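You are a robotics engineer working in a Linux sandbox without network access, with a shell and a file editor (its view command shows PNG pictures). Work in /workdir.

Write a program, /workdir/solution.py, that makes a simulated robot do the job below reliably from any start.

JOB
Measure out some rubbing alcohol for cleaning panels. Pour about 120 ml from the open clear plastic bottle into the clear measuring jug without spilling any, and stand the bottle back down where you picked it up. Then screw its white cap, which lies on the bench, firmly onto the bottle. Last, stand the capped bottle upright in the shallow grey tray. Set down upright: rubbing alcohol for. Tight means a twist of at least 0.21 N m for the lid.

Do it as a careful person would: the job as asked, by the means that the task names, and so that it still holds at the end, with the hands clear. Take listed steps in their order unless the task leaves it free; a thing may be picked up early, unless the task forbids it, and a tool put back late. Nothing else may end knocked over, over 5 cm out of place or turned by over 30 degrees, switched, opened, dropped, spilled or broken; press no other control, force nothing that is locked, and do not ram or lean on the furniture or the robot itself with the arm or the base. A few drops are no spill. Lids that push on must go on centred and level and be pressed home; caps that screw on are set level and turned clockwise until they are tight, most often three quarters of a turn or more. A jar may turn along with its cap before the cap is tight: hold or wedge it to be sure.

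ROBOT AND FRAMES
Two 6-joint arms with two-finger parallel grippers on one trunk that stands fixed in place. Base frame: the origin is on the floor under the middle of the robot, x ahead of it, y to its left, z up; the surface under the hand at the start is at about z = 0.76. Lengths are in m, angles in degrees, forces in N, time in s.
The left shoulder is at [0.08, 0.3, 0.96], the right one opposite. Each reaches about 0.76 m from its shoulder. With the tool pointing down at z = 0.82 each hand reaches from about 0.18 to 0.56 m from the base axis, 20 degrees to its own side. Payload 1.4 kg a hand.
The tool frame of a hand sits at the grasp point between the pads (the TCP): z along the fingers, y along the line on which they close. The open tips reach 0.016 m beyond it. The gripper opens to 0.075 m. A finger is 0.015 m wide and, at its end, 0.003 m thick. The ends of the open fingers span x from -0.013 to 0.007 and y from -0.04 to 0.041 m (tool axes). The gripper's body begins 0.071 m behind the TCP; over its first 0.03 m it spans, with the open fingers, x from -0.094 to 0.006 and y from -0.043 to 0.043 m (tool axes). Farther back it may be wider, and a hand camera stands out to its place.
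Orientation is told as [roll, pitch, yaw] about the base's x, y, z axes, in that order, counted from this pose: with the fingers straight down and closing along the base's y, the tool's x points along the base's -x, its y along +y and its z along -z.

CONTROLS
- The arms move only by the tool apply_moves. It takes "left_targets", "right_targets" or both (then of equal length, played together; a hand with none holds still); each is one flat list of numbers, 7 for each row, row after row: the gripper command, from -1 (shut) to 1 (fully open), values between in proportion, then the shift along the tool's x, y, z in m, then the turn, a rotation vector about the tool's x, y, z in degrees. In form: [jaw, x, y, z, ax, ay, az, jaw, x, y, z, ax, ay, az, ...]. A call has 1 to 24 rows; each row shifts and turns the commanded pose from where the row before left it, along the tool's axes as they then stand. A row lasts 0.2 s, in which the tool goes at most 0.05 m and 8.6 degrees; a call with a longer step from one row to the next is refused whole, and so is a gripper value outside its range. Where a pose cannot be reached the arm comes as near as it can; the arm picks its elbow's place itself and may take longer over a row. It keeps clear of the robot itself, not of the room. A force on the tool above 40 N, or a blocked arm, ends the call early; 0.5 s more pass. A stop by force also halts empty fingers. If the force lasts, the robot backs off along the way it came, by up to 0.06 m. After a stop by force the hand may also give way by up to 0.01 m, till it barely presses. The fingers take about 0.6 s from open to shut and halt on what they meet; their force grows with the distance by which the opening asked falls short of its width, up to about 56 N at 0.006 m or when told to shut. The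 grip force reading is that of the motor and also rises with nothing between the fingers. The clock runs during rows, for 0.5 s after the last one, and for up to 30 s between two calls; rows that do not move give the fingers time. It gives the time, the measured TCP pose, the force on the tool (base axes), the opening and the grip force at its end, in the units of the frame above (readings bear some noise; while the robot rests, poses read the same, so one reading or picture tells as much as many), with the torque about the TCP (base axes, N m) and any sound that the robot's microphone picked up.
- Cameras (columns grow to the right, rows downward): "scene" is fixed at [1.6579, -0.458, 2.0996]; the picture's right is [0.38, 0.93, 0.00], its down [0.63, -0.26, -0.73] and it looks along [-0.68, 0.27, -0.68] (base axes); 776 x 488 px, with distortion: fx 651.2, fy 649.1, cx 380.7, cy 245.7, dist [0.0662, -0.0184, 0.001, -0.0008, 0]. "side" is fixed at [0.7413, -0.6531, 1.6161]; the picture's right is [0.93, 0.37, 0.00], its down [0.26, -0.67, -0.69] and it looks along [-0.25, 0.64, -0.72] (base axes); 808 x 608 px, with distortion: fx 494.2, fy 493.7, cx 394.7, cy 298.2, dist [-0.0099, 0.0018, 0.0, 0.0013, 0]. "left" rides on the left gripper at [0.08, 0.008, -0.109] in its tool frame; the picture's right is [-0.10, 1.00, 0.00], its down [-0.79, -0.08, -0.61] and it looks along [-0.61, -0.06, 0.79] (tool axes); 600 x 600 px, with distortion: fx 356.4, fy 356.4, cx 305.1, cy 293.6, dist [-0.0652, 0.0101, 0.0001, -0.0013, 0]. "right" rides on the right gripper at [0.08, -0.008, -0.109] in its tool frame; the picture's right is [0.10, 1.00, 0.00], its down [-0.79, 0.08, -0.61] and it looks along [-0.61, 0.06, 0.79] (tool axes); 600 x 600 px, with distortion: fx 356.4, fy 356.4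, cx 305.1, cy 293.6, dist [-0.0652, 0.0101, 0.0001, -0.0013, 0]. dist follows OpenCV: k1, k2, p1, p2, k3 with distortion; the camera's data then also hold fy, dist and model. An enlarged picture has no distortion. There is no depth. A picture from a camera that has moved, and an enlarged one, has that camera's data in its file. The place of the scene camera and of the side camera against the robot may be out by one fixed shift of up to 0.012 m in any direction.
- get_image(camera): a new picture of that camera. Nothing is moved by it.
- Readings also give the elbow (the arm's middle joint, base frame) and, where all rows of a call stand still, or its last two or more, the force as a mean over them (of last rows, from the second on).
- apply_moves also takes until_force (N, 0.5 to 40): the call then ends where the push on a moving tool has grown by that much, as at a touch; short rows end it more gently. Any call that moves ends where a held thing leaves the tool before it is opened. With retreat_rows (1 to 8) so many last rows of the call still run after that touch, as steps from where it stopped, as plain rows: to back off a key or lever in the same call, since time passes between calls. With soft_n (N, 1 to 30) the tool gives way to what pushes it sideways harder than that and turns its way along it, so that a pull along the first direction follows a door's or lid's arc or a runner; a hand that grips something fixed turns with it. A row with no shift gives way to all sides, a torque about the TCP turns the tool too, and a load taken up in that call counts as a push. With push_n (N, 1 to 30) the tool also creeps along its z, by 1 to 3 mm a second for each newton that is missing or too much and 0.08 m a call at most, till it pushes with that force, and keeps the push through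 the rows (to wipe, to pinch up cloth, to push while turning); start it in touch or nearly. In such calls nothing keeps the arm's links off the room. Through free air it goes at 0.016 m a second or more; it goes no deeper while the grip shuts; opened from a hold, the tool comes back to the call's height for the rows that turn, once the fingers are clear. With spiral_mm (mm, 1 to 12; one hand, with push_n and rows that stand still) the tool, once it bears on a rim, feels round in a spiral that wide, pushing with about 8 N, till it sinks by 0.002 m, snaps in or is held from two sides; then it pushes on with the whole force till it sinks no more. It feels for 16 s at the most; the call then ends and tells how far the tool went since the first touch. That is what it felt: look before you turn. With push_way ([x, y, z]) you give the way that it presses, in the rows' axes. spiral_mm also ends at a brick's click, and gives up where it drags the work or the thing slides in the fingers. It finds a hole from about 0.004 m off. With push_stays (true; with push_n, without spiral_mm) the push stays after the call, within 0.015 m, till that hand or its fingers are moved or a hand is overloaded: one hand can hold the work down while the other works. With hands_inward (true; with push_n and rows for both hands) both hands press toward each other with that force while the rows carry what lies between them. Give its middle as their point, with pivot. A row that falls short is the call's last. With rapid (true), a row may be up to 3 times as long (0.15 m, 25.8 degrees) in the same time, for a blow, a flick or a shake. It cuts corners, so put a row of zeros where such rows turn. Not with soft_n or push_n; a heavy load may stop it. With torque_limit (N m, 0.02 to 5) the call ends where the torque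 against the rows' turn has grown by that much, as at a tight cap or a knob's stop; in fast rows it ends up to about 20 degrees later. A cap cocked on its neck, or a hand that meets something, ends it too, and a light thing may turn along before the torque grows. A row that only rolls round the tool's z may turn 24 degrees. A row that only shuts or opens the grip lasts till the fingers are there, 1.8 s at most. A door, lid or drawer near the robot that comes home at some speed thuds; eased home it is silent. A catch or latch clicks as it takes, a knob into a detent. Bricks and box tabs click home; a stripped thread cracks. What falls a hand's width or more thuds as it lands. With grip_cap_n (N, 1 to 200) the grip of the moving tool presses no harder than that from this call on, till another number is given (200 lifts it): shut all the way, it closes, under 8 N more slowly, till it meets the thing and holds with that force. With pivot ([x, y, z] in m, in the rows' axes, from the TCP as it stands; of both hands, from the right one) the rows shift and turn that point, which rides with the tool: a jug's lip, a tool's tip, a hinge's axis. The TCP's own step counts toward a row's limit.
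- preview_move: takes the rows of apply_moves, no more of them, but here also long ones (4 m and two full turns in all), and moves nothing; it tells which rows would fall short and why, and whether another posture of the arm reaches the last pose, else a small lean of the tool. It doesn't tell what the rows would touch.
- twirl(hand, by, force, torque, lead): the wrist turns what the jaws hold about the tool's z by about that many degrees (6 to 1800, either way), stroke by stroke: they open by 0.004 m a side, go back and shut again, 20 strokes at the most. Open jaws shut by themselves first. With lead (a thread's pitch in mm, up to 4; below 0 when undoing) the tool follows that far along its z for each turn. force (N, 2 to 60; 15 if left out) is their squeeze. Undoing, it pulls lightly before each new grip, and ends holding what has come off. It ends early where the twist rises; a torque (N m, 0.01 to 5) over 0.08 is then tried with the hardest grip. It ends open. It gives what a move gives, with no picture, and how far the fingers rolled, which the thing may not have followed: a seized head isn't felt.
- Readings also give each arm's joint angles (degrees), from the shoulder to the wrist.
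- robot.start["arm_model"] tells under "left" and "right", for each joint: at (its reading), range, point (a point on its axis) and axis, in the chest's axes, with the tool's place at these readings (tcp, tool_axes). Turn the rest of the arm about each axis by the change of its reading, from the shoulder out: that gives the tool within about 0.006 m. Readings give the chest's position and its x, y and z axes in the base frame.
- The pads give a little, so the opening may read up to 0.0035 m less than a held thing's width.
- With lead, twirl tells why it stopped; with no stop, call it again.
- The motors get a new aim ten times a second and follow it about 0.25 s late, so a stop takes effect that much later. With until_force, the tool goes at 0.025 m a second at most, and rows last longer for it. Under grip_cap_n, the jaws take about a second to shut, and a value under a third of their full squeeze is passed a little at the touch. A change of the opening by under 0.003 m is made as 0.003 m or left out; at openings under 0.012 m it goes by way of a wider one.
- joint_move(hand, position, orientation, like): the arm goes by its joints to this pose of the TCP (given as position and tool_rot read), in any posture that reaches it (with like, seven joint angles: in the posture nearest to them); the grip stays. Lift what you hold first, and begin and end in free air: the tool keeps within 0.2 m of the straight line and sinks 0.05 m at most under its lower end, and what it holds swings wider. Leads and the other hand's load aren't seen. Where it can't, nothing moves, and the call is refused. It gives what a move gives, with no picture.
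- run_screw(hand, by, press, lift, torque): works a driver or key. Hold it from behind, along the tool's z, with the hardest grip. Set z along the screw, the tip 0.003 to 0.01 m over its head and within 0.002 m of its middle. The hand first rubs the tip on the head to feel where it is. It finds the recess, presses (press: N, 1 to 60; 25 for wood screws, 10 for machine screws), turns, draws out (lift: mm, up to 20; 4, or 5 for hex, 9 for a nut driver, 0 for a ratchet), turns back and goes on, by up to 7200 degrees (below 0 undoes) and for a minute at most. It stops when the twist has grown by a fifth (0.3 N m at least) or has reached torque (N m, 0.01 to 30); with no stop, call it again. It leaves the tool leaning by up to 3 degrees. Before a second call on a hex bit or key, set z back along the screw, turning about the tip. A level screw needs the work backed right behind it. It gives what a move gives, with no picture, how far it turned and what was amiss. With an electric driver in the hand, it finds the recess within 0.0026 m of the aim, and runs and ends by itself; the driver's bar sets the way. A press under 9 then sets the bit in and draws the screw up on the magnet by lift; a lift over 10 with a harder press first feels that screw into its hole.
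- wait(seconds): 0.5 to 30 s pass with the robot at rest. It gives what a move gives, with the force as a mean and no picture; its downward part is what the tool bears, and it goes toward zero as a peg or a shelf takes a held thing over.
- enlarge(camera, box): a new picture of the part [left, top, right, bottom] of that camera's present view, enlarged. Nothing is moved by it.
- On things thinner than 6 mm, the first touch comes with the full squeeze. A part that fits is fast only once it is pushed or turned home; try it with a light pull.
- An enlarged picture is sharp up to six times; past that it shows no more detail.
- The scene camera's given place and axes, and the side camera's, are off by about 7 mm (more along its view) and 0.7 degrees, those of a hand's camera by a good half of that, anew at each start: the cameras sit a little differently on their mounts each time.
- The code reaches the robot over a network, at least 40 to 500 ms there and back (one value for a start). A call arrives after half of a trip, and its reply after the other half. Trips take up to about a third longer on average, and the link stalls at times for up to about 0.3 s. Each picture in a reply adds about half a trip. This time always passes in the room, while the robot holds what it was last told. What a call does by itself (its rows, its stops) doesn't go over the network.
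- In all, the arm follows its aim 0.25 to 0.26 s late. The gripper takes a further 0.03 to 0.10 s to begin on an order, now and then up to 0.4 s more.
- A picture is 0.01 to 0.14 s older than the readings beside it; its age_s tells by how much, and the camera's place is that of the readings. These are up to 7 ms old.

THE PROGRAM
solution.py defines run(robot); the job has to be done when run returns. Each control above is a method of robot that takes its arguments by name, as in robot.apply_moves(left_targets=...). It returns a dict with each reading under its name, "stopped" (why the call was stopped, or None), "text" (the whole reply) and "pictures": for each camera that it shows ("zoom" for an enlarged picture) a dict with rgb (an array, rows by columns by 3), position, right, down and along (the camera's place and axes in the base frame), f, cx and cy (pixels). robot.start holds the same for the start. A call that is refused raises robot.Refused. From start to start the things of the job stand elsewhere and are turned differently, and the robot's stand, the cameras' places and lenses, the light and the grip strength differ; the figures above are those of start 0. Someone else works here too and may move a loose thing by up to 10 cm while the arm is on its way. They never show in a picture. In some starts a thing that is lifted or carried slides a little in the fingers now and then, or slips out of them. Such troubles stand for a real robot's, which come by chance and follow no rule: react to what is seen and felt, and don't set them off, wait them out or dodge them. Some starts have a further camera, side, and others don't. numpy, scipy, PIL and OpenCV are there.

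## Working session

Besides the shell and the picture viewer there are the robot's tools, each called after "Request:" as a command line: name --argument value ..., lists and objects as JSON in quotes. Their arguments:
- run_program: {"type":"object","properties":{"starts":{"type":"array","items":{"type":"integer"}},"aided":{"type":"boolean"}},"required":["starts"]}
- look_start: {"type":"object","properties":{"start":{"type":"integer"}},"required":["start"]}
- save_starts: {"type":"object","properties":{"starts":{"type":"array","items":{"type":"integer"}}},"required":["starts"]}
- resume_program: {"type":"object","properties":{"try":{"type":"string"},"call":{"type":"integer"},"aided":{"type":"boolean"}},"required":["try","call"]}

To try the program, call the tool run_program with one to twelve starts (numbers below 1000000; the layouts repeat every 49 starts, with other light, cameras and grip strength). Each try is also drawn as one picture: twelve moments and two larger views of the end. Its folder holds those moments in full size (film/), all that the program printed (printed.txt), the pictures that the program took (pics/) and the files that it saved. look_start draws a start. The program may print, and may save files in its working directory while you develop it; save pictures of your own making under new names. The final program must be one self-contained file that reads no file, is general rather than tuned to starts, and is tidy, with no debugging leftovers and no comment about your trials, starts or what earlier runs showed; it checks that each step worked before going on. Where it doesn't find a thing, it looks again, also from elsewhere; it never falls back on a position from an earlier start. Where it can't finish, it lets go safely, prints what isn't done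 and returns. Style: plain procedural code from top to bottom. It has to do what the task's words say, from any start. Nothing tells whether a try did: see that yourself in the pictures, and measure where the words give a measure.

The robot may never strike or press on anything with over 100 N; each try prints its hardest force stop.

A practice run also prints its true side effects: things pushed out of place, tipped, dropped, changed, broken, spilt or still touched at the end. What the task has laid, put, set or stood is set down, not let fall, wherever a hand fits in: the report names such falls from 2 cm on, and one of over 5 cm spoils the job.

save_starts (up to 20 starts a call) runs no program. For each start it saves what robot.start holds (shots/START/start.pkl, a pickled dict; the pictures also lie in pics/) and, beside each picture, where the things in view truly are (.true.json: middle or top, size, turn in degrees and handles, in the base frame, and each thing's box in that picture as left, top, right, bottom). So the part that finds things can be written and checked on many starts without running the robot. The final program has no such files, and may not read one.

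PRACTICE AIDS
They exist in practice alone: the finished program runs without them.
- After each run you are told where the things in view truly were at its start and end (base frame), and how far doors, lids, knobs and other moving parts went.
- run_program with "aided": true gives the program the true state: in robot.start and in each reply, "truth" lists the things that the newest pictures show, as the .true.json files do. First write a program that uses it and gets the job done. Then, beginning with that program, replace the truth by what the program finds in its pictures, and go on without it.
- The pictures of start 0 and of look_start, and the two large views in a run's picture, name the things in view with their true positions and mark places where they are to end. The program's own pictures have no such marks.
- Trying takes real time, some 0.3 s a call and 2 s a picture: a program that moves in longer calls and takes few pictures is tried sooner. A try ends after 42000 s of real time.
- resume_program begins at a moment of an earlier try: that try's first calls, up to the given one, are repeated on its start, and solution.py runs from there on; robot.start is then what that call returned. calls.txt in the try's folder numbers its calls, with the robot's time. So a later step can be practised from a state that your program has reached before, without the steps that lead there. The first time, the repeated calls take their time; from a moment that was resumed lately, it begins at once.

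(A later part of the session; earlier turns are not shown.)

```bash
cd /workdir && cat parts/f_survey.py parts/g_grasp.py
```

```text
# ---------------------------------------------------------------- looking round

# Poses of the left hand (TCP, azimuth, pitch, roll) from which the bench is surveyed; the right hand mirrors them.
SURVEYS = [[((0.36, 0.30, 1.05), 0, 70, 0), ((0.42, 0.42, 1.04), 15, 65, 60),
            ((0.46, 0.10, 1.04), -30, 55, -60), ((0.38, 0.14, 1.04), -35, 62, 0)],
           [((0.50, 0.36, 1.02), 5, 55, 0), ((0.50, 0.20, 1.02), -25, 58, 0), ((0.40, 0.02, 1.04), -55, 52, 0)]]
# How each thing is looked at: height of the point aimed at, elevations, least distance, angle off the camera's axis.
SIGHTS = {"bottle": (0.08, (40, 30, 50, 22), 0.30, 20), "cap": (0.008, (48, 38, 30), 0.24, 20),
          "jug": (0.02, (22, 26), 0.42, 27), "tray": (0.0, (42, 32, 25), 0.46, 18)}


def survey(arms, room, names):
    """Find those of these things whose places aren't known, with both hands' cameras."""
    views = []
    for poses in SURVEYS:
        missing = [name for name in names if name not in room]
        if not missing:
            return
        for arm in arms:
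            side, first = arm["side"], not arm["levelled"]
            own = []
            for p, azimuth, pitch, roll in poses:
                goal = joints_for(arm, (np.array(p) * [1, side, 1], aim(azimuth * side, pitch, roll * side)))
                if goal is not None and clearance(arm, room, [goal]) > 0.03:
                    go(arm, room, goal)
                    own.append(look_at_bench(arm))
            if first:
                fit_mount(arm, own)
            views += [place_view(arm, view) for view in own]
            rest(arm, room)
        for name in missing:
            place = find(views, name) if views else None
            if place:
                room[name] = place
    for name in names:
        if name not in room:
            raise Setback(f"the {name} is nowhere to be seen")


def viewing_posture(arm, room, name):
    """A posture from which the hand's camera has a free sight of a thing."""
    height, elevations, least, off_axis = SIGHTS[name]
    target = room[name]["foot"] + height * UP
    radial, others = bearing(target - arm["points"][0]), robot_balls(arm["other"])

    def options():
        for distance in least + np.arange(0, 0.25, 0.04):
            for elevation in elevations:
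                for azimuth in radial + arm["side"] * np.array([0, -12, 12, -25, 25, -40, 40]):
                    R = aim(azimuth, elevation + 37.7 - off_axis)
                    C = target - distance * aim(azimuth, elevation)[:, 2]
                    q = joints_for(arm, (C - R @ arm["mount"][0], R), spare=5)
                    if q is not None:
                        in_sight = room_round(balls_between(C, target + 0.01 * UP, 0.0), room, others, name)
                        yield min(clearance(arm, room, [q]) - 0.02, in_sight), q

    posture = first_good(options(), 0.03, 0.0)
    if posture is None:
        raise Setback(f"the {arm['hand']} hand finds no place from which to see the {name}")
    return posture


def still_there(arm, room, name):
    """Whether a thing in sight stands where it stood. Its place is brought up to date."""
    before = room.pop(name)
    place = find([look_at_bench(arm)], name, before)
    if place is None:
        raise Setback(f"the {name} is not where it was")
    stayed = np.linalg.norm(place["foot"] - before["foot"]) < 0.02
    room[name] = {**place, "azimuth": before["azimuth"]} if stayed and name == "jug" else place
    return stayed


def look_up(arm, room, name):
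    """Go and look at a thing, and follow it if it has been moved."""
    for _ in range(3):
        go(arm, room, viewing_posture(arm, room, name))
        if still_there(arm, room, name):
            return
    del room[name]
    raise Setback(f"the {name} is not where it was")


# ---------------------------------------------------------------- picking up and setting down
# A grip, and likewise arm["held"], is the foot and the axis of a round thing in the tool's axes.

def grip_of(pitch, height, depth):
    """The grip with the TCP so high over a thing's foot and so far beyond its axis."""
    R = aim(0, pitch)
    return {"foot": R.T @ [-depth, 0, -height], "axis": R.T @ UP}


GRIPS = {"bottle": [grip_of(22, 0.072, 0.006), grip_of(17, 0.08, 0.006), grip_of(27, 0.076, 0.002)],
         "cap": [grip_of(50, 0.0215, -0.005), grip_of(44, 0.022, -0.005)]}
# How each thing is picked up: its width, the jaws' opening, and where the hand halts to look, behind
# and above the grasp.
PICKS = {"bottle": (0.062, JAW, 0.075, 0.015), "cap": (0.032, 0.055, 0.02, 0.035)}
SQUEEZE = 25                        # N
CARRY = 0.04                        # how far a thing is lifted off the bench
FAN = np.array([0, 10, -10, 20, -20, 30, -30, 40, -40, 50, -50, 60, -60, 75, -75])  # azimuths off the radial one
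FINE = [0.004, 0.003, 0.002, 0.0012, 0.0008, 0.0005, 0.0003, 0.0002, 0.0002]        # reaches for enlarged views


def holding_pose(grip, azimuth, foot, axis=UP):
    """The pose of a hand that points to an azimuth and has a thing in this grip, at this foot and along this axis."""
    R = aim(azimuth, 0)
    R = swing(UP, axis) @ swing(R @ grip["axis"], UP) @ R
    return foot - R @ grip["foot"], R


def holder_of(arms, name):
    return next((arm for arm in arms if arm["held"] and arm["held"]["name"] == name), None)


def held_place(arm):
    p, R = pose_now(arm)
    return p + R @ arm["held"]["foot"], R @ arm["held"]["axis"]


def note_held(arm, foot, axis):
    p, R = pose_now(arm)
    arm["held"].update(foot=R.T @ (foot - p), axis=R.T @ axis)


def see_near(arm, name, foot, axis, spans):
    """The foot and axis of the bottle or the cap right before the hand's camera, or None."""
    if name == "cap":
        view, reaches = look_closely(arm, foot + 0.008 * axis, 0.04), FINE
    else:
        view, reaches = look(arm), [0.006, 0.004, 0.003, 0.002, 0.0015, 0.001, 0.0007, 0.0005, 0.0005]
    foot, axis, score = fit_outline(view, "near " + name, foot, axis, spans, reaches)
    return (foot, axis) if score > SURE["near " + name] else None


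def see_standing(arm, name, foot, span):
    """The exact foot of a thing that should stand before the hand's camera."""
    seen = see_near(arm, name, foot, UP, [span, span, 0.003, 0, 0])
    if seen is None or np.linalg.norm(seen[0] - foot) > 0.02:
        raise Setback(f"the {name} does not stand where the hand expects it")
    return seen[0]


def check_held(arm):
    """See how the thing now lies in the fingers."""
    seen = see_near(arm, arm["held"]["name"], *held_place(arm), [0.002, 0.008, 0.012, 0.02, 0.12])
    if seen:
        note_held(arm, *seen)


def front_pose(name, grip, azimuth, foot):
    behind, above = PICKS[name][2:]
    return holding_pose(grip, azimuth, foot - behind * heading(azimuth) + above * UP)


def grasp_postures(arm, name, grip, azimuth, foot):
    front, grasp = front_pose(name, grip, azimuth, foot), holding_pose(grip, azimuth, foot)
    return postures_along(arm, [front, *blend(front, grasp, 0.03), holding_pose(grip, azimuth, foot + CARRY * UP)], spare=4)


def grasps(arm, room, name):
    """The grips and azimuths with which the hand can reach a thing, each with its clearance."""
    foot = room[name]["foot"]
    for grip in GRIPS[name]:
        for azimuth in bearing(foot - arm["points"][0]) + FAN:
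            way = grasp_postures(arm, name, grip, azimuth, foot)
            if way:
                yield clearance(arm, room, way, name), (grip, azimuth)


def plan_grasp(arm, room, name):
    return first_good(grasps(arm, room, name), 0.016, 0.003)


def take_hold(arm, room, name, grip, azimuth):
    """Close the hand on a thing where it stands."""
    (width, opening), foot = PICKS[name][:2], room[name]["foot"]
    set_jaw(arm, opening)
    go_to(arm, room, front_pose(name, grip, azimuth, foot))
    foot = see_standing(arm, name, foot, 0.7 * width)
    settle(arm, front_pose(name, grip, azimuth, foot), 0.002)
    move(arm, holding_pose(grip, azimuth, foot), 0.01)
    settle(arm, holding_pose(grip, azimuth, foot))
    foot = see_standing(arm, name, foot, 0.008)
    settle(arm, holding_pose(grip, azimuth, foot))
    free_lead = lead_now(arm)
    set_jaw(arm, 0, grip_cap_n=SQUEEZE)
    if not width - 0.007 < gap(arm) < width + 0.003:
        raise Setback(f"the fingers did not close on the {name}")
    stood = np.r_[foot[:2], room.pop(name)["foot"][2]]
    arm["held"] = {"name": name, "width": width, "free_lead": free_lead, "stood": stood, "lifted": False}
    note_held(arm, foot, UP)


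def pick_up(arm, room, name):
    """Take a thing off the bench."""
    look_up(arm, room, name)
    plan = plan_grasp(arm, room, name)
    if plan is None:
        raise Setback(f"the {arm['hand']} hand cannot get at the {name}")
    take_hold(arm, room, name, *plan)
    held = arm["held"]
    held["lifted"] = True
    for height in (0.025, CARRY):
        move(arm, holding_pose(held, plan[1], held["stood"] + height * UP), 0.008)
    check_held(arm)


def plan_put(arm, room, grip, spots):
    """One of these spots at which the hand can set a thing down and back out, and the azimuth for it; or None."""
    def options():
        for foot, off in sorted(product(spots, FAN), key=lambda pair: np.linalg.norm(pair[0] - spots[0]) + abs(pair[1]) / 1200):
            azimuth = bearing(foot - arm["points"][0]) + off
            shifts = (0.06 * (UP - heading(azimuth)), CARRY * UP, 0)
            way = postures_along(arm, [holding_pose(grip, azimuth, foot + shift) for shift in shifts], spare=4)
            if way:
                yield clearance({**arm, "held": None}, room, way, "bottle"), (foot, azimuth)

    return first_good(options(), 0.018, 0.003)


def bring_over(arm, room, spots):
    """Take what the hand holds over one of these spots. Returns the spot and the hand's azimuth."""
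    plan = plan_put(arm, room, arm["held"], spots)
    if plan is None:
        raise Setback(f"the {arm['hand']} hand has no room to set the {arm['held']['name']} down")
    go_to(arm, room, holding_pose(arm["held"], plan[1], plan[0] + CARRY * UP))
    return plan


def let_go(arm, room):
    """Open the hand round a thing that stands, back out, and see that it still stands."""
    name, foot = arm["held"]["name"], np.r_[held_place(arm)[0][:2], arm["held"]["stood"][2]]
    arm["held"], room[name] = None, {"foot": foot, "azimuth": 0.0}
    set_jaw(arm, PICKS[name][1])
    back_out(arm, room, name)
    room[name]["foot"][:2] = see_standing(arm, name, foot, 0.01)[:2]
    rest(arm, room)


def set_down(arm, room, foot, azimuth):
    """Lower what the hand holds onto the spot under it, and let go."""
    held = arm["held"]
    check_held(arm)
    near = holding_pose(held, azimuth, foot + 0.008 * UP)
    move(arm, near, 0.008)
    settle(arm, near, 0.002)
    move(arm, holding_pose(held, azimuth, foot), 0.004)
    for depth in (0.002, 0.006, 0.012):
        # The command gives up the lead that carried the weight, so that the hand stays still when it opens.
        unloaded = joints_for(arm, holding_pose(held, azimuth, foot - depth * UP), joints_now(arm), 0.5)
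        if unloaded is None:
            raise Setback(f"the {arm['hand']} hand cannot reach where it has to go")
        command(arm, joint_line(arm, arm["sent"], unloaded + held["free_lead"], 0.005, 1.0))
        stands, axis = held_place(arm)
        if stands[2] < foot[2] + 0.003:
            break
    if stands[2] > foot[2] + 0.01 or angle_between(axis, UP) > 8:
        raise Setback(f"the {held['name']} does not stand yet")
    held["stood"] = foot
    let_go(arm, room)


def pick_bottle_for(arms, room, spots):
    """Pick the bottle up with a hand that can also set it down at one of these spots. Returns that arm."""
    for arm in arms[::-1]:
        plan = arm["held"] is None and plan_grasp(arm, room, "bottle")
        if plan and plan_put(arm, room, plan[0], spots):
            pick_up(arm, room, "bottle")
            return arm
    raise Setback("neither hand can take the bottle to where it has to go")


def carry_bottle(arms, room, spot):
    arm = holder_of(arms, "bottle") or pick_bottle_for(arms, room, [spot])
    set_down(arm, room, *bring_over(arm, room, [spot]))
```

```bash
cd /workdir && cat parts/h_pour.py parts/i_cap.py parts/j_run.py
```

```text
# ---------------------------------------------------------------- pouring

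# For each tilt of the bottle: the height of its lip over the jug's rim, and how far the lip lies beyond the
# jug's middle. Whatever runs down the outside of the bottle drips into the jug.
TILTS = [0, 30, 45, 60, 70, 80, 90, 115]
LIP_HEIGHTS = [0.187, 0.177, 0.157, 0.127, 0.1, 0.074, 0.053, 0.048]
LIP_SHIFTS = [0.0, 0.025, 0.04, 0.025, 0.006, 0.0, -0.002, -0.004]
MOST_TILT = 110


def pouring_pose(grip, jug, way, tilt):
    """The hand's pose with the bottle tilted over the jug. A way is the azimuths of the tilt and of the hand."""
    toward = heading(way[0])
    lip = jug + (JUG_RIM + np.interp(tilt, TILTS, LIP_HEIGHTS)) * UP + np.interp(tilt, TILTS, LIP_SHIFTS) * toward
    axis = turn(np.cross(UP, toward), tilt) @ UP
    return holding_pose(grip, way[1], lip - LIP * axis, axis)


def plan_pour(arm, room, grip):
    """A way in which this hand can tilt the bottle over the jug, or None."""
    jug = room["jug"]["foot"]
    radial = bearing(jug - arm["points"][0])

    def options():
        for across in (75, 60, 90, 105, 45):
            for sense in (-arm["side"], arm["side"]):
                way = (radial + sense * across, radial + sense * (across - 42))
                poses = [pouring_pose(grip, jug, way, tilt) for tilt in range(0, MOST_TILT + 1, 10)]
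                postures = postures_along(arm, poses, spare=5)
                if postures:
                    yield clearance(arm, room, postures, "bottle"), way

    return first_good(options(), 0.008, 0.002)


def tilt_bottle(arm, jug, way, tilt, rate):
    """Tilt the bottle from where it is, at so many degrees a second."""
    now = angle_between(held_place(arm)[1], UP)
    tilts = np.linspace(now, tilt, int(np.ceil(abs(tilt - now) / (0.2 * rate))) + 1)[1:]
    follow(arm, [pouring_pose(arm["held"], jug, way, each) for each in tilts])


def wall_shades(view, foot):
    """The jug's near wall, unrolled: rows from its floor up in steps of a quarter of a millimetre."""
    depth, angle = np.mgrid[-0.002:0.036:0.00025, -60:60:120j]
    radius, angle = 0.048 + 0.0735 * depth, np.radians(angle + bearing(view["C"] - foot))
    points = foot + np.stack([radius * np.cos(angle), radius * np.sin(angle), JUG_FLOOR + depth], -1)
    return shade_at(view, project(view, points), 1.0).mean(-1)


def volume_in(view, empty, foot):
    """How much is in the jug. Through the wall the liquid shows as a bright band; a thin layer reads as 0."""
    profile = np.median(wall_shades(view, foot) - wall_shades(empty, foot), axis=1)
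    rows = np.arange(20, len(profile) - 10)
    steps = np.array([profile[row - 6:row].mean() - profile[row:row + 6].mean() for row in rows])
    depth = (rows[steps.argmax()] - 0.5) * 0.00025 - 0.002
    return 1e6 * np.pi * depth * (0.048 + 0.037 * depth) ** 2 if steps.max() > 0.04 else 0.0


def look_at_jug(watcher, gauge):
    return volume_in(look_closely(watcher, gauge["aim"], 0.075), gauge["empty"], gauge["foot"])


def make_gauge(watcher, jug):
    """What it takes to read the level: the empty jug's picture and exact place, and the time that a reading takes."""
    gauge = {"aim": jug + 0.025 * UP}
    gauge["empty"] = look_closely(watcher, gauge["aim"], 0.075)
    gauge["foot"] = fit_outline(gauge["empty"], "jug foot", jug, UP, [0.005, 0.008, 0.003, 0, 0],
                                [0.002, 0.002, 0.0015, 0.001, 0.001])[0]
    wait(watcher, 0.5)
    began = watcher["reply"]["t"]
    for _ in range(3):
        look_at_jug(watcher, gauge)
    wait(watcher, 0.5)
    gauge["period"] = (watcher["reply"]["t"] - began - 1.0) / 3.6
    return gauge


def let_flow(arm, jug, way, gauge, volume, tilt):
    """Keep the bottle tilted until the dose is about to be in the jug. Returns the tilt at which it ended."""
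    tilt_bottle(arm, jug, way, tilt, 16)
    readings, clock = [], arm["reply"]["t"]
    while True:
        clock += gauge["period"]
        readings.append((clock, max(look_at_jug(arm["other"], gauge), volume)))
        recent = [each for each in readings if each[0] > clock - 3 and each[1] > 0]
        times, volumes = np.array(recent or [(clock, 0)]).T
        rate = np.clip(np.polyfit(times - clock, volumes, 1)[0], 0, 30) if np.ptp(times) > 0.7 else 10.0
        level = np.mean(volumes + rate * (clock - times))
        if level + rate * (1.5 * gauge["period"] + 0.6) > DOSE:
            return tilt
        if clock > arm["reply"]["t"] + 1.6 and (level == 0 or rate < (9 if level < 80 else 4)):
            if tilt >= MOST_TILT:
                return tilt
            tilt = min(tilt + 2.5, MOST_TILT)
            tilt_bottle(arm, jug, way, tilt, 13)
            clock = arm["reply"]["t"]


def bring_to_jug(arm, room):
    """Take the bottle over the jug, and the other hand to where it sees the jug's wall. Returns the way to tilt."""
    watcher = arm["other"]
    for _ in range(3):
        way = plan_pour(arm, room, arm["held"])
        if way is None:
            break
        go_to(arm, room, pouring_pose(arm["held"], room["jug"]["foot"], way, 0))
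        go(watcher, room, viewing_posture(watcher, room, "jug"))
        if still_there(watcher, room, "jug"):
            return way
        rest(watcher, room)
    raise Setback("the hand cannot tilt the bottle over the jug")


def pour(arms, room, job):
    """Pour the dose into the jug, while the other hand's camera watches the level."""
    if "volume" in job:
        return
    able = (arm for arm in arms if plan_grasp(arm, room, "bottle") and plan_pour(arm, room, GRIPS["bottle"][0]))
    arm = next(able, None)
    if arm is None:
        raise Setback("neither hand can both take the bottle and tilt it over the jug")
    pick_up(arm, room, "bottle")
    job.setdefault("home", arm["held"]["stood"])
    way = bring_to_jug(arm, room)
    watcher, jug = arm["other"], room["jug"]["foot"]
    check_held(arm)
    try:
        tilt_bottle(arm, jug, way, 60, 20)
        check_held(arm)
        settle(arm, pouring_pose(arm["held"], jug, way, 60), 0.003)
        gauge = make_gauge(watcher, jug)
        tilt, job["volume"] = 92, 0.0
        for _ in range(3):
            tilt = let_flow(arm, jug, way, gauge, job["volume"], tilt) - 3
            tilt_bottle(arm, jug, way, 50, 35)
            wait(arm, 2)
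            job["volume"] = look_at_jug(watcher, gauge)
            if job["volume"] > DOSE - 9:
                break
    finally:
        if arm["held"]:
            tilt_bottle(arm, jug, way, 0, 25)
            wait(arm, 1)
    rest(watcher, room)
    print(f"About {job['volume']:.0f} ml are in the jug.")


def stand_back(arms, room, job):
    """Stand the bottle where it was picked up."""
    carry_bottle(arms, room, job["home"])


# ---------------------------------------------------------------- capping
# One hand holds the bottle where it stands between the arms; the other faces it and turns the cap in strokes.

STEADYING_GRIP = grip_of(15, 0.088, -0.003)     # keeps the holder's fingers out of the capper's way
STROKE = 50                                     # degrees
TWIST = 0.3                                     # N m


def stroke_start(capper, holder_azimuth):
    return holder_azimuth - 157 * capper["side"] + STROKE / 2


def plan_station(capper, room):
    """A spot for the bottle, and the holder's azimuth, at which both hands can do their parts; or None.

    Spot and holder keep to the strip of the bench in which the things stand, for that is known to be free.
    """
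    holder, stands = capper["other"], room["bottle"]["foot"]
    near = sorted(place["foot"][0] for place in room.values())[1] - 0.05
    far = max(place["foot"][0] for name, place in room.items() if name != "tray")
    spots = [np.array([x, y, BENCH]) for x in np.arange(near, far, 0.02) for y in np.arange(-0.16, 0.17, 0.02)]
    fixed = {name: room[name] for name in ("jug", "tray")}

    def options():
        for spot in [stands, *sorted(spots, key=lambda spot: np.linalg.norm(spot - stands))]:
            body = balls_between(spot + 0.045 * UP, spot + 0.13 * UP, 0.031)
            if spot is not stands and room_round(body, room, robot_balls(holder), "bottle") < 0.025:
                continue
            there = {**room, "bottle": {"foot": spot, "azimuth": 0.0}}
            for azimuth in capper["side"] * np.array([90, 100, 80, 110, 70]):
                if (spot - 0.2 * heading(azimuth))[0] > far + 0.01:
                    continue
                holding = grasp_postures(holder, "bottle", STEADYING_GRIP, azimuth, spot)
                turning = holding and postures_along(capper, [
                    holding_pose(GRIPS["cap"][0], stroke_start(capper, azimuth) - turned, spot + height * UP)
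                    for turned, height in ((0, LIP + 0.04), (0, CAP_HOME), (STROKE + 3, CAP_HOME))], spare=4)
                if turning:
                    clear = min(clearance(holder, fixed, holding), clearance(capper, fixed, turning))
                    if clear > 0.008 and "cap" in room:
                        clear = min(clear, max((each[0] for each in grasps(capper, there, "cap")), default=0))
                    yield clear, (spot, azimuth)

    return first_good(options(), 0.011, 0.008)


def see_cap(capper, foot, axis, on_neck):
    """Find the cap, and under it the neck, with the capper's camera.

    Returns the cap's foot and axis, its offset from the bottle's axis and its height over the bottle's foot.
    """
    bottle, upright = held_place(capper["other"])
    view = look_closely(capper, (foot + bottle + LIP * upright) / 2, 0.042)
    foot, axis, cap_score = fit_outline(view, "near cap", foot, axis, [0.006, 0.006, 0.006, 0.04, 0.08], FINE)
    rims = np.array([0.0165 * heading(a) + z * UP for a in range(0, 360, 15) for z in (-0.0003, 0.016)])
    cv2.fillConvexPoly(view["free"], cv2.convexHull(project(view, foot + rims @ swing(UP, axis).T).astype(np.int32)), 0)
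    if on_neck:
        guess, spans = foot - (LIP + CAP_HOME) / 2 * upright, [0.0005, 0.0005, 0.009, 0, 0]
    else:
        guess, spans = bottle, [0.008, 0.008, 0.005, 0, 0]
    bottle, _, neck_score = fit_outline(view, "neck", guess, upright, spans, FINE[2 * on_neck:])
    if cap_score < SURE["near cap"] or neck_score < SURE["neck"]:
        raise Setback("the cap or the bottle's neck is not where the hand expects it")
    note_held(capper["other"], bottle, upright)
    height = (foot - bottle) @ upright
    return foot, axis, np.linalg.norm(foot - bottle - height * upright), height


def over_neck(capper, grip, azimuth, height):
    foot, axis = held_place(capper["other"])
    return holding_pose(grip, azimuth, foot + height * axis, axis)


def swivel(capper, degrees, step, sink=0.0, **options):
    """Turn the hand about the bottle's axis, counterclockwise from above. Returns whether it met a stop."""
    (p, R), (foot, axis) = pose_now(capper), held_place(capper["other"])
    parts = np.linspace(0, 1, int(np.ceil(abs(degrees) / step)) + 2)[1:]
    return follow(capper, [(foot + turn(axis, degrees * k) @ (p - foot) - sink * k * axis, turn(axis, degrees * k) @ R)
                           for k in parts], **options)


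def hand_azimuth(arm):
    return bearing(np.cross(pose_now(arm)[1][:, 1], UP))


def seat_cap(capper, azimuth):
    """Set the cap level over the neck and give it a first turn. Returns whether it has sunk onto the neck."""
    held = capper["held"]
    for height in (0.02, 0.005, 0.005, 0.005, 0.005):
        settle(capper, over_neck(capper, held, azimuth, LIP + height), 0.0007)
        foot, axis, offset, _ = see_cap(capper, *held_place(capper), False)
        note_held(capper, foot, axis)
        if height < 0.01 and offset < 0.001:
            break
    free_lead = lead_now(capper)
    for height in (LIP + 0.002, LIP - 0.001, LIP - 0.005, CAP_HOME):
        move(capper, over_neck(capper, held, azimuth, height), 0.002)
    swivel(capper, -STROKE, 3, 0.003, torque_limit=TWIST)
    command(capper, joint_line(capper, capper["sent"], joints_now(capper) + free_lead, 0.003, 1.0))
    foot, axis, _, height = see_cap(capper, *held_place(capper), True)
    note_held(capper, foot, axis)
    if height < CAP_HOME + 0.005 and angle_between(axis, held_place(capper["other"])[1]) < 6:
        return True
    swivel(capper, azimuth - hand_azimuth(capper), 5)
    move(capper, over_neck(capper, held, azimuth, LIP + 0.02), 0.004)
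    return False


def tighten(capper, azimuth):
    """Turn the cap clockwise, stroke by stroke, until it has stopped the hand twice running."""
    stops = 0
    for _ in range(18):
        set_jaw(capper, 0.05)
        swivel(capper, azimuth - hand_azimuth(capper), 7)
        foot, upright = held_place(capper["other"])
        _, axis, _, height = see_cap(capper, foot + (CAP_HOME + 0.001) * upright, upright, True)
        if height > CAP_HOME + 0.005 or angle_between(axis, upright) > 6:
            raise Setback("the cap sits askew on the neck")
        if stops == 2:
            return
        settle(capper, over_neck(capper, GRIPS["cap"][0], azimuth, height), 0.0015)
        set_jaw(capper, 0, grip_cap_n=32)
        if abs(gap(capper) - 0.031) > 0.003:
            raise Setback("the fingers did not close on the cap")
        stops = stops + 1 if swivel(capper, -STROKE, 3, 0.0005, torque_limit=TWIST) else 0
    raise Setback("the cap does not get tight")


def plan_capping(arms, room):
    """Which hand is to turn the cap, whether it has to pick it up before the bottle is moved, and the station."""
    for capper in arms:
        plan = plan_station(capper, room)
        if plan:
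            return capper, False, *plan
        if "cap" in room and plan_grasp(capper, room, "cap"):
            plan = plan_station(capper, {name: place for name, place in room.items() if name != "cap"})
            if plan:
                return capper, True, *plan
    raise Setback("the hands have no room to screw the cap on")


def screw_cap(arms, room, job):
    """Screw the cap onto the bottle."""
    capper, cap_first, spot, holder_azimuth = plan_capping(arms, room)
    holder, azimuth = capper["other"], stroke_start(capper, holder_azimuth)
    if cap_first:
        pick_up(capper, room, "cap")
        rest(capper, room)
    if np.linalg.norm(spot - room["bottle"]["foot"]) > 0.001:
        carry_bottle(arms, room, spot)
    if "cap" in room:
        pick_up(capper, room, "cap")
    grip = capper["held"] or GRIPS["cap"][0]
    go_to(capper, room, holding_pose(grip, azimuth, room["bottle"]["foot"] + (LIP + 0.035) * UP))
    take_hold(holder, room, "bottle", STEADYING_GRIP, holder_azimuth)
    if capper["held"]:
        check_held(capper)
        if not any(seat_cap(capper, azimuth) for _ in range(4)):
            raise Setback("the cap does not go onto the neck")
        capper["held"] = None
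        job["loose"].remove("cap")
    else:
        move(capper, over_neck(capper, grip, azimuth, LIP))
    tighten(capper, azimuth)
    back_out(capper, room, None)
    rest(capper, room)
    let_go(holder, room)


# ---------------------------------------------------------------- the tray, and the job as a whole

def tray_spots(room):
    """The middle of the tray's floor, and spots round it."""
    middle = room["tray"]["foot"] + TRAY_FLOOR * UP
    return [middle] + [middle + r * heading(a) for r in (0.02, 0.04, 0.06) for a in range(0, 360, 30)]


def stand_in_tray(arms, room, job):
    """Stand the capped bottle in the tray."""
    arm = pick_bottle_for(arms, room, tray_spots(room))
    watcher = arm["other"]
    for _ in range(3):
        plan = bring_over(arm, room, tray_spots(room))
        go(watcher, room, viewing_posture(watcher, room, "tray"))
        stayed = still_there(watcher, room, "tray")
        rest(watcher, room)
        if stayed:
            return set_down(arm, room, *plan)
    raise Setback("the tray does not stay where it is")


def rise(arms):
    """Lift both hands clear of whatever stands on the bench."""
    for arm in arms:
        p = pose_now(arm)[0]
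        above = (np.r_[p[:2], BENCH + 0.275], aim(bearing(p - arm["points"][0]), 62))
        play(arm, joint_line(arm, joints_now(arm), joints_for(arm, above)))


def regroup(arms, room):
    """Put down whatever is held, where it stood, and take the hands out of the way."""
    for arm in sorted(arms, key=lambda arm: (bool(arm["held"]), bool(arm["held"] and arm["held"]["lifted"]))):
        if arm["held"] is None:
            set_jaw(arm, JAW)
            if clearance(arm, room, [joints_now(arm)]) < 0.02 or len(room) < len(POSTS):
                back_out(arm, room, None)
            rest(arm, room)
        elif arm["held"]["lifted"]:
            set_down(arm, room, *bring_over(arm, room, [arm["held"]["stood"]]))
        else:
            let_go(arm, room)


def carry_out(step, words, arms, room, job):
    """Do a step. After a setback, clear the hands, look round and begin it again. Returns whether it is done."""
    for attempt in range(8):
        try:
            if attempt:
                regroup(arms, room)
            survey(arms, room, [name for name in job["loose"] if not holder_of(arms, name)])
            step(arms, room, job)
            return True
        except (Setback, arms[0]["robot"].Refused) as setback:
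            print(f"While {words}: {setback}.")
    return False


def run(robot):
    arms = [make_arm(robot, "left"), make_arm(robot, "right")]
    arms[0]["other"], arms[1]["other"] = arms[1], arms[0]
    room, job = {}, {"loose": list(POSTS)}
    steps = [(pour, "pouring 120 ml into the jug"), (stand_back, "standing the bottle back"),
             (screw_cap, "screwing the cap on"), (stand_in_tray, "standing the bottle in the tray")]
    rise(arms)
    while steps and carry_out(*steps[0], arms, room, job):
        del steps[0]
    if not steps:
        print("The job is done.")
        return
    try:
        regroup(arms, room)
    except (Setback, robot.Refused) as setback:
        print(f"While clearing the hands: {setback}.")
    print("Not done:", "; ".join(words for _, words in steps) + ".")
```

```bash
cd /workdir && ls dev runs | head -120 && cat dev/x_log.py dev/lg.py dev/x_dry.py dev/build.sh
```

```text
dev:
build.sh
cal_005_start0.pkl
cal_005_start3.pkl
cam.py
env.py
kin.py
lg.py
mat.py
mont.py
montage.py
ov.py
plan_all.sh
reach.py
recal.py
rect.py
sub.py
t_band.py
t_bot.py
t_cal.py
t_cal2.py
t_cal3.py
t_cal4.py
t_cal5.py
t_cal6.py
t_cal7.py
t_cal8.py
t_fill.py
t_find.py
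t_find2.py
t_find3.py
t_fing.py
t_fing2.py
t_fk.py
t_fk2.py
t_fr.py
t_geo.py
t_h.py
t_jug.py
t_jug2.py
t_jug3.py
t_jug4.py
t_jug5.py
t_jug6.py
t_lev.py
t_lev2.py
t_lev3.py
t_mat.py
t_plan.py
t_pour.py
t_single.py
t_sv.py
t_two.py
t_two2.py
t_v.py
t_vert.py
tools_dump.py
vw.py
x1.py
x2.py
x3.py
x4.py
x5.py
x6.py
x7.py
x8.py
x9.py
x_common.py
x_dry.py
x_log.py

runs:
004_start0
005_start0
005_start3
006_start0
007_start0
008_start2
009_start0
010_start0
011_start7
012_start0
013_start1
013_start10
013_start11
013_start19
013_start22
013_start31
013_start35
013_start4
013_start40
013_start46
013_start56
013_start57
014_start1
014_start11
014_start35
014_start40
015_start0
015_start1
015_start22
016_start0
017_start0
017_start1
017_start22
018_start0
018_start1
019_start100
019_start105
019_start108
019_start109
019_start113
019_start116
019_start117
019_start120
019_start132
019_start133
019_start138
019_start144


# ---- dev logging
import pickle, sys, time
np.set_printoptions(precision=4,suppress=True,linewidth=220)
_print=print; LOGF=open('log.txt','w')
def print(*a):
    _print(*a,file=LOGF,flush=True)
    if str(a[0]).startswith(('While','Not ','The ','About','  MOVED','  SLID')): _print(*a)
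VIEWS=[]; FITS=[]; ARMS={}; TRACE=[]; T0=time.time()
def tr(arm):
    return {t['name'][:3]:t for t in arm['reply'].get('truth',[]) if 'centre' in t and t['name'][:4] in ('rubb','lid','meas','tray')}
def brief(arm):
    T=tr(arm); return ' '.join('%s%s/%s/%d'%(k[0].upper(),np.array(T[k]['centre']),T[k]['tilt'],T[k]['yaw']) for k in ('rub','lid') if k in T)
def stack(n=5):
    f=sys._getframe(2); o=[]
    while f and len(o)<n:
        nm=f.f_code.co_name
        if nm in('run','_run','carry_out'): break
        if not nm.startswith('<') and nm not in('look_closely','wrapped'): o.append(nm)
        f=f.f_back
    return o
_look=look
def look(arm,box=None):
    v=_look(arm,box); ARMS[arm['hand']]=arm
    v['tag']='<'.join(stack(4)); v['truth']=tr(arm); v['pose']=pose_now(arm); v['i']=len(VIEWS); v['held']=arm['held'] and dict(arm['held']); VIEWS.append(v); return v
_fit=fit_outline
def fit_outline(view,name,foot,axis,spans,reaches):
    r=_fit(view,name,foot,axis,spans,reaches)
    FITS.append(dict(i=view['i'],name=name,foot=foot,axis=axis,spans=spans,reaches=reaches,out=r))
    print('  fit',view['i'],name,view['tag'],ARMS[view['hand']]['reply']['t'],'d',((r[0]-foot)*1000).round(1),'lean %.1f'%angle_between(r[1],axis),'sc %.2f'%r[2]); return r
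_find=find
def find(views,name,near=None):
    r=_find(views,name,near); T=tr(ARMS[views[-1]['hand']]); k={'bottle':'rub','cap':'lid','jug':'mea','tray':'tra'}[name]
    e=''
    if r and k in T:
        c=np.array(T[k]['centre'])-(.014*heading(T[k]['yaw']) if k=='mea' else 0); e='err %s'%((r['foot']-c)[:2]*1000).round()
    print('  find',name,len(views),r and r['foot'],e,'moved %.0f'%(1000*np.linalg.norm(r['foot']-near['foot'])) if r and near else ''); return r
_take=take_reply; LAST={}
def take_reply(arm,reply):
    arm['reply']=reply; T=tr(arm); ARMS[arm['hand']]=arm
    TRACE.append((reply['t'],arm['hand'],stack(4),{k:v for k,v in reply.items() if k not in('pictures','text')},arm['sent'].copy(),{a['hand']:(pose_now({**a,'reply':reply}),a['held'] and a['held']['name']) for a in (arm,arm['other'])}))
    if reply['stopped']: print('  STOP',reply['t'],stack(4),reply['stopped'])
    for k in reply:
        if 'sound' in k or 'hear' in k: print('  SOUND',reply['t'],reply[k])
    holding={a['held']['name'][:3].replace('bot','rub').replace('cap','lid'):a for a in (arm,arm['other']) if a['held'] and 'foot' in a['held']}
    for k,t in T.items():
        c=np.array(t['centre'])
        if k in holding:
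            p,R=pose_now({**holding[k],'reply':reply}); c=R.T@(c-p); key=k+holding[k]['hand']
            for o in [o for o in LAST if o.startswith(k) and o!=key]: del LAST[o]
            if key in LAST and np.linalg.norm(c-LAST[key])>.004: print('  SLID',reply['t'],k,((c-LAST[key])*1000).round(),stack(4))
            LAST[key]=c
        else:
            for o in [o for o in LAST if o.startswith(k) and o!=k]: del LAST[o]
            if k in LAST and np.linalg.norm(c-LAST[k])>.004 and not (k=='lid' and c[2]>.85): print('  MOVED',reply['t'],k,((c-LAST[k])*1000).round(),t['tilt'],stack(5))
            LAST[k]=c
    return _take(arm,reply)
def logged(name,show=lambda a,r:''):
    f=globals()[name]
    def wrapped(*a,**k):
        r=f(*a,**k); arm=a[0] if isinstance(a[0],dict) else a[0][0]; h=arm['hand']; rp=arm['reply']
        print(name,h[0],'t',rp['t'],'(%d)'%(time.time()-T0),show(a,r),brief(arm),'gap',gap(arm),rp[h+'_finger_force']); return r
    globals()[name]=wrapped
for n in ('take_hold','pick_up','set_down','back_out','seat_cap','tighten','pour','regroup'): logged(n)
logged('plan_capping',lambda a,r:'%s first %s %s az %s'%(r[0]['hand'],*r[1:]))
logged('bring_over',lambda a,r:'%s az %.0f'%r)
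logged('set_jaw',lambda a,r:'%.3f p %s'%(a[1],pose_now(a[0])[0]))
logged('swivel',lambda a,r:'%.0f az %.0f stop %s tq %s %s'%(a[1],hand_azimuth(a[0]),r,a[0]['reply'][a[0]['hand']+'_torque'][2],a[0]['reply'][a[0]['other']['hand']+'_torque'][2]))
logged('see_cap',lambda a,r:'off %.1f h %.1f lean %.1f'%(r[2]*1000,r[3]*1000,angle_between(r[1],held_place(a[0]['other'])[1])))
logged('tilt_bottle',lambda a,r:'%.0f -> %.1f'%(a[3],angle_between(held_place(a[0])[1],UP)))
_laj=look_at_jug
def look_at_jug(w,g):
    r=_laj(w,g); print('  jug',VIEWS[-1]['i'],'%.1f'%r); VIEWS[-1]['gauge']=(g['empty']['i'],g['foot']); return r
_run=run
def run(robot):
    try: _run(robot)
    except Exception as e:
        import traceback; traceback.print_exc(file=LOGF); LOGF.flush(); _print('CRASH',repr(e),[f.name for f in traceback.extract_tb(e.__traceback__)])
    finally:
        for v in VIEWS:
            v.pop('shades',0); v['rgb']=cv2.imencode('.jpg',v['rgb'],[1,97])[1].tobytes(); v['free']=cv2.imencode('.png',v['free'])[1].tobytes()
        pickle.dump((VIEWS,FITS,TRACE,{h:{k:v for k,v in a.items() if k not in('robot','other','reply')} for h,a in ARMS.items()}),open('log.pkl','wb'))
exec(open('/workdir/dev/env.py').read())
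def loadlog(run,decode=True):
    d=glob.glob('/workdir/runs/'+run)[0]
    V,F,T,A=pickle.load(open(d+'/log.pkl','rb'))
    if decode:
        for v in V:
            v['rgb']=cv2.imdecode(np.frombuffer(v['rgb'],np.uint8),1); v['free']=cv2.imdecode(np.frombuffer(v['free'],np.uint8),0)
    return V,F,T,A
def tru(reply,k):
    for t in reply.get('truth',[]):
        if t['name'].startswith(k) and 'centre' in t: return t
def let_flow(arm,jug,way,gauge,volume,tilt):
    tilt_bottle(arm,jug,way,66,16); return 66
def look_at_jug(w,g): return 120
#!/bin/bash
cd /workdir; cat parts/*.py "$@" > solution.py
```

```bash
cd /workdir && cat dev/env.py dev/sub.py; for s in 109 113 116; do echo == $s; ls runs/019_start$s; done
```

```text
import sys,glob,pickle,json,time,os
for f in sorted(glob.glob('/workdir/parts/*.py')): exec(compile(open(f).read(),f,'exec'))
np.set_printoptions(precision=4,suppress=True,linewidth=200)
def views(run):
    V=pickle.load(open(glob.glob('/workdir/runs/'+run+'*')[0]+'/views.pkl','rb'))
    for v in V:
        if isinstance(v['rgb'],bytes): v['rgb']=cv2.imdecode(np.frombuffer(v['rgb'],np.uint8),1)
    return V
def draw(im,uv,col,sc=1):
    if np.abs(uv).max()<4000: cv2.polylines(im,[np.round(((uv+.5)*sc-.5)*16).astype(np.int32)],False,col,1,cv2.LINE_AA,4)
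def dots(im,uv,col,sc=1,r=1):
    for u in np.reshape(uv,(-1,2)):
        if np.abs(u).max()<4000: cv2.circle(im,tuple(np.round(((u+.5)*sc-.5)*16).astype(int)),r*16,col,-1,cv2.LINE_AA,4)
def circ(c,r,n=64):
    t=np.linspace(0,2*np.pi,n)
    return np.c_[c[0]+r*np.cos(t),c[1]+r*np.sin(t),np.full(n,c[2])]
def bgr(v,gamma=1): return (255*(v['rgb'][:,:,::-1]/255.)**gamma).astype(np.uint8).copy()
def tile(ims,cols,name='v/a.png',size=None):
    if size: ims=[cv2.resize(i,None,fx=size/i.shape[1],fy=size/i.shape[1],interpolation=cv2.INTER_AREA) for i in ims]
    H=max(i.shape[0] for i in ims);W=max(i.shape[1] for i in ims)
    o=np.zeros((H*((len(ims)+cols-1)//cols),W*cols,3),np.uint8)
    for k,i in enumerate(ims): o[(k//cols)*H:(k//cols)*H+i.shape[0],(k%cols)*W:(k%cols)*W+i.shape[1]]=i if i.ndim==3 else i[...,None]
    cv2.imwrite(name,o)
class Rb: pass
def fake(s):
    rb=Rb(); rb.start=pickle.load(open(f'/workdir/shots/{s}/start.pkl','rb'))
    L,R=make_arm(rb,'left'),make_arm(rb,'right'); L['other']=R; R['other']=L
    return L,R
def true_things(s):
    return {t['name'][:4].strip():t for t in json.load(open(f'/workdir/shots/{s%49}/pics/000_scene.true.json'))['things'] if 'centre' in t and 'size' in t}
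def load(run):
    d=glob.glob('/workdir/runs/'+run)[0]; V=views(run+'/../'+os.path.basename(d)+'/.') if 0 else pickle.load(open(d+'/views.pkl','rb'))
    (L,R),extra=pickle.load(open(d+'/state.pkl','rb')); L['other']=R; R['other']=L
    for v in V:
        if isinstance(v['rgb'],bytes): v['rgb']=cv2.imdecode(np.frombuffer(v['rgb'],np.uint8),1)
    return L,R,V,extra
def feet(T):
    f=lambda n:np.r_[T[n]['centre'][:2],BENCH]
    return {'bottle':f('rubb'),'cap':f('lid'),'jug':f('meas')-.014*heading(T['meas']['yaw']),'tray':f('tray')}
S13=[1,4,10,11,19,22,31,35,40,46,56,57]
def show_outline(im,v,outline,base,axis=UP,col=(0,255,0),sc=1):
    g=globals(); old=g['edge_votes']; got=[]
    g['edge_votes']=lambda view,points,t,k,r: got.append(points)
    outline_votes(v,outline,base[None],axis[None],.001); g['edge_votes']=old
    dots(im,project(v,got[0][0]),col,sc)
def sub(f,a,b):
    f='/workdir/parts/'+f if '/' not in f else f
    s=open(f).read(); assert s.count(a)==1,(f,a,s.count(a)); open(f,'w').write(s.replace(a,b))
def between(f,a,b,new):
    f='/workdir/parts/'+f if '/' not in f else f
    s=open(f).read(); i=s.index(a); j=s.index(b,i) if b else len(s); open(f,'w').write(s[:i]+new+s[j:])
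== 109
calls.txt
film
film.png
log.pkl
log.txt
pics
printed.txt
solution.py
== 113
calls.txt
film
film.png
log.pkl
log.txt
pics
printed.txt
solution.py
== 116
calls.txt
film
film.png
log.pkl
log.txt
pics
printed.txt
solution.py
```

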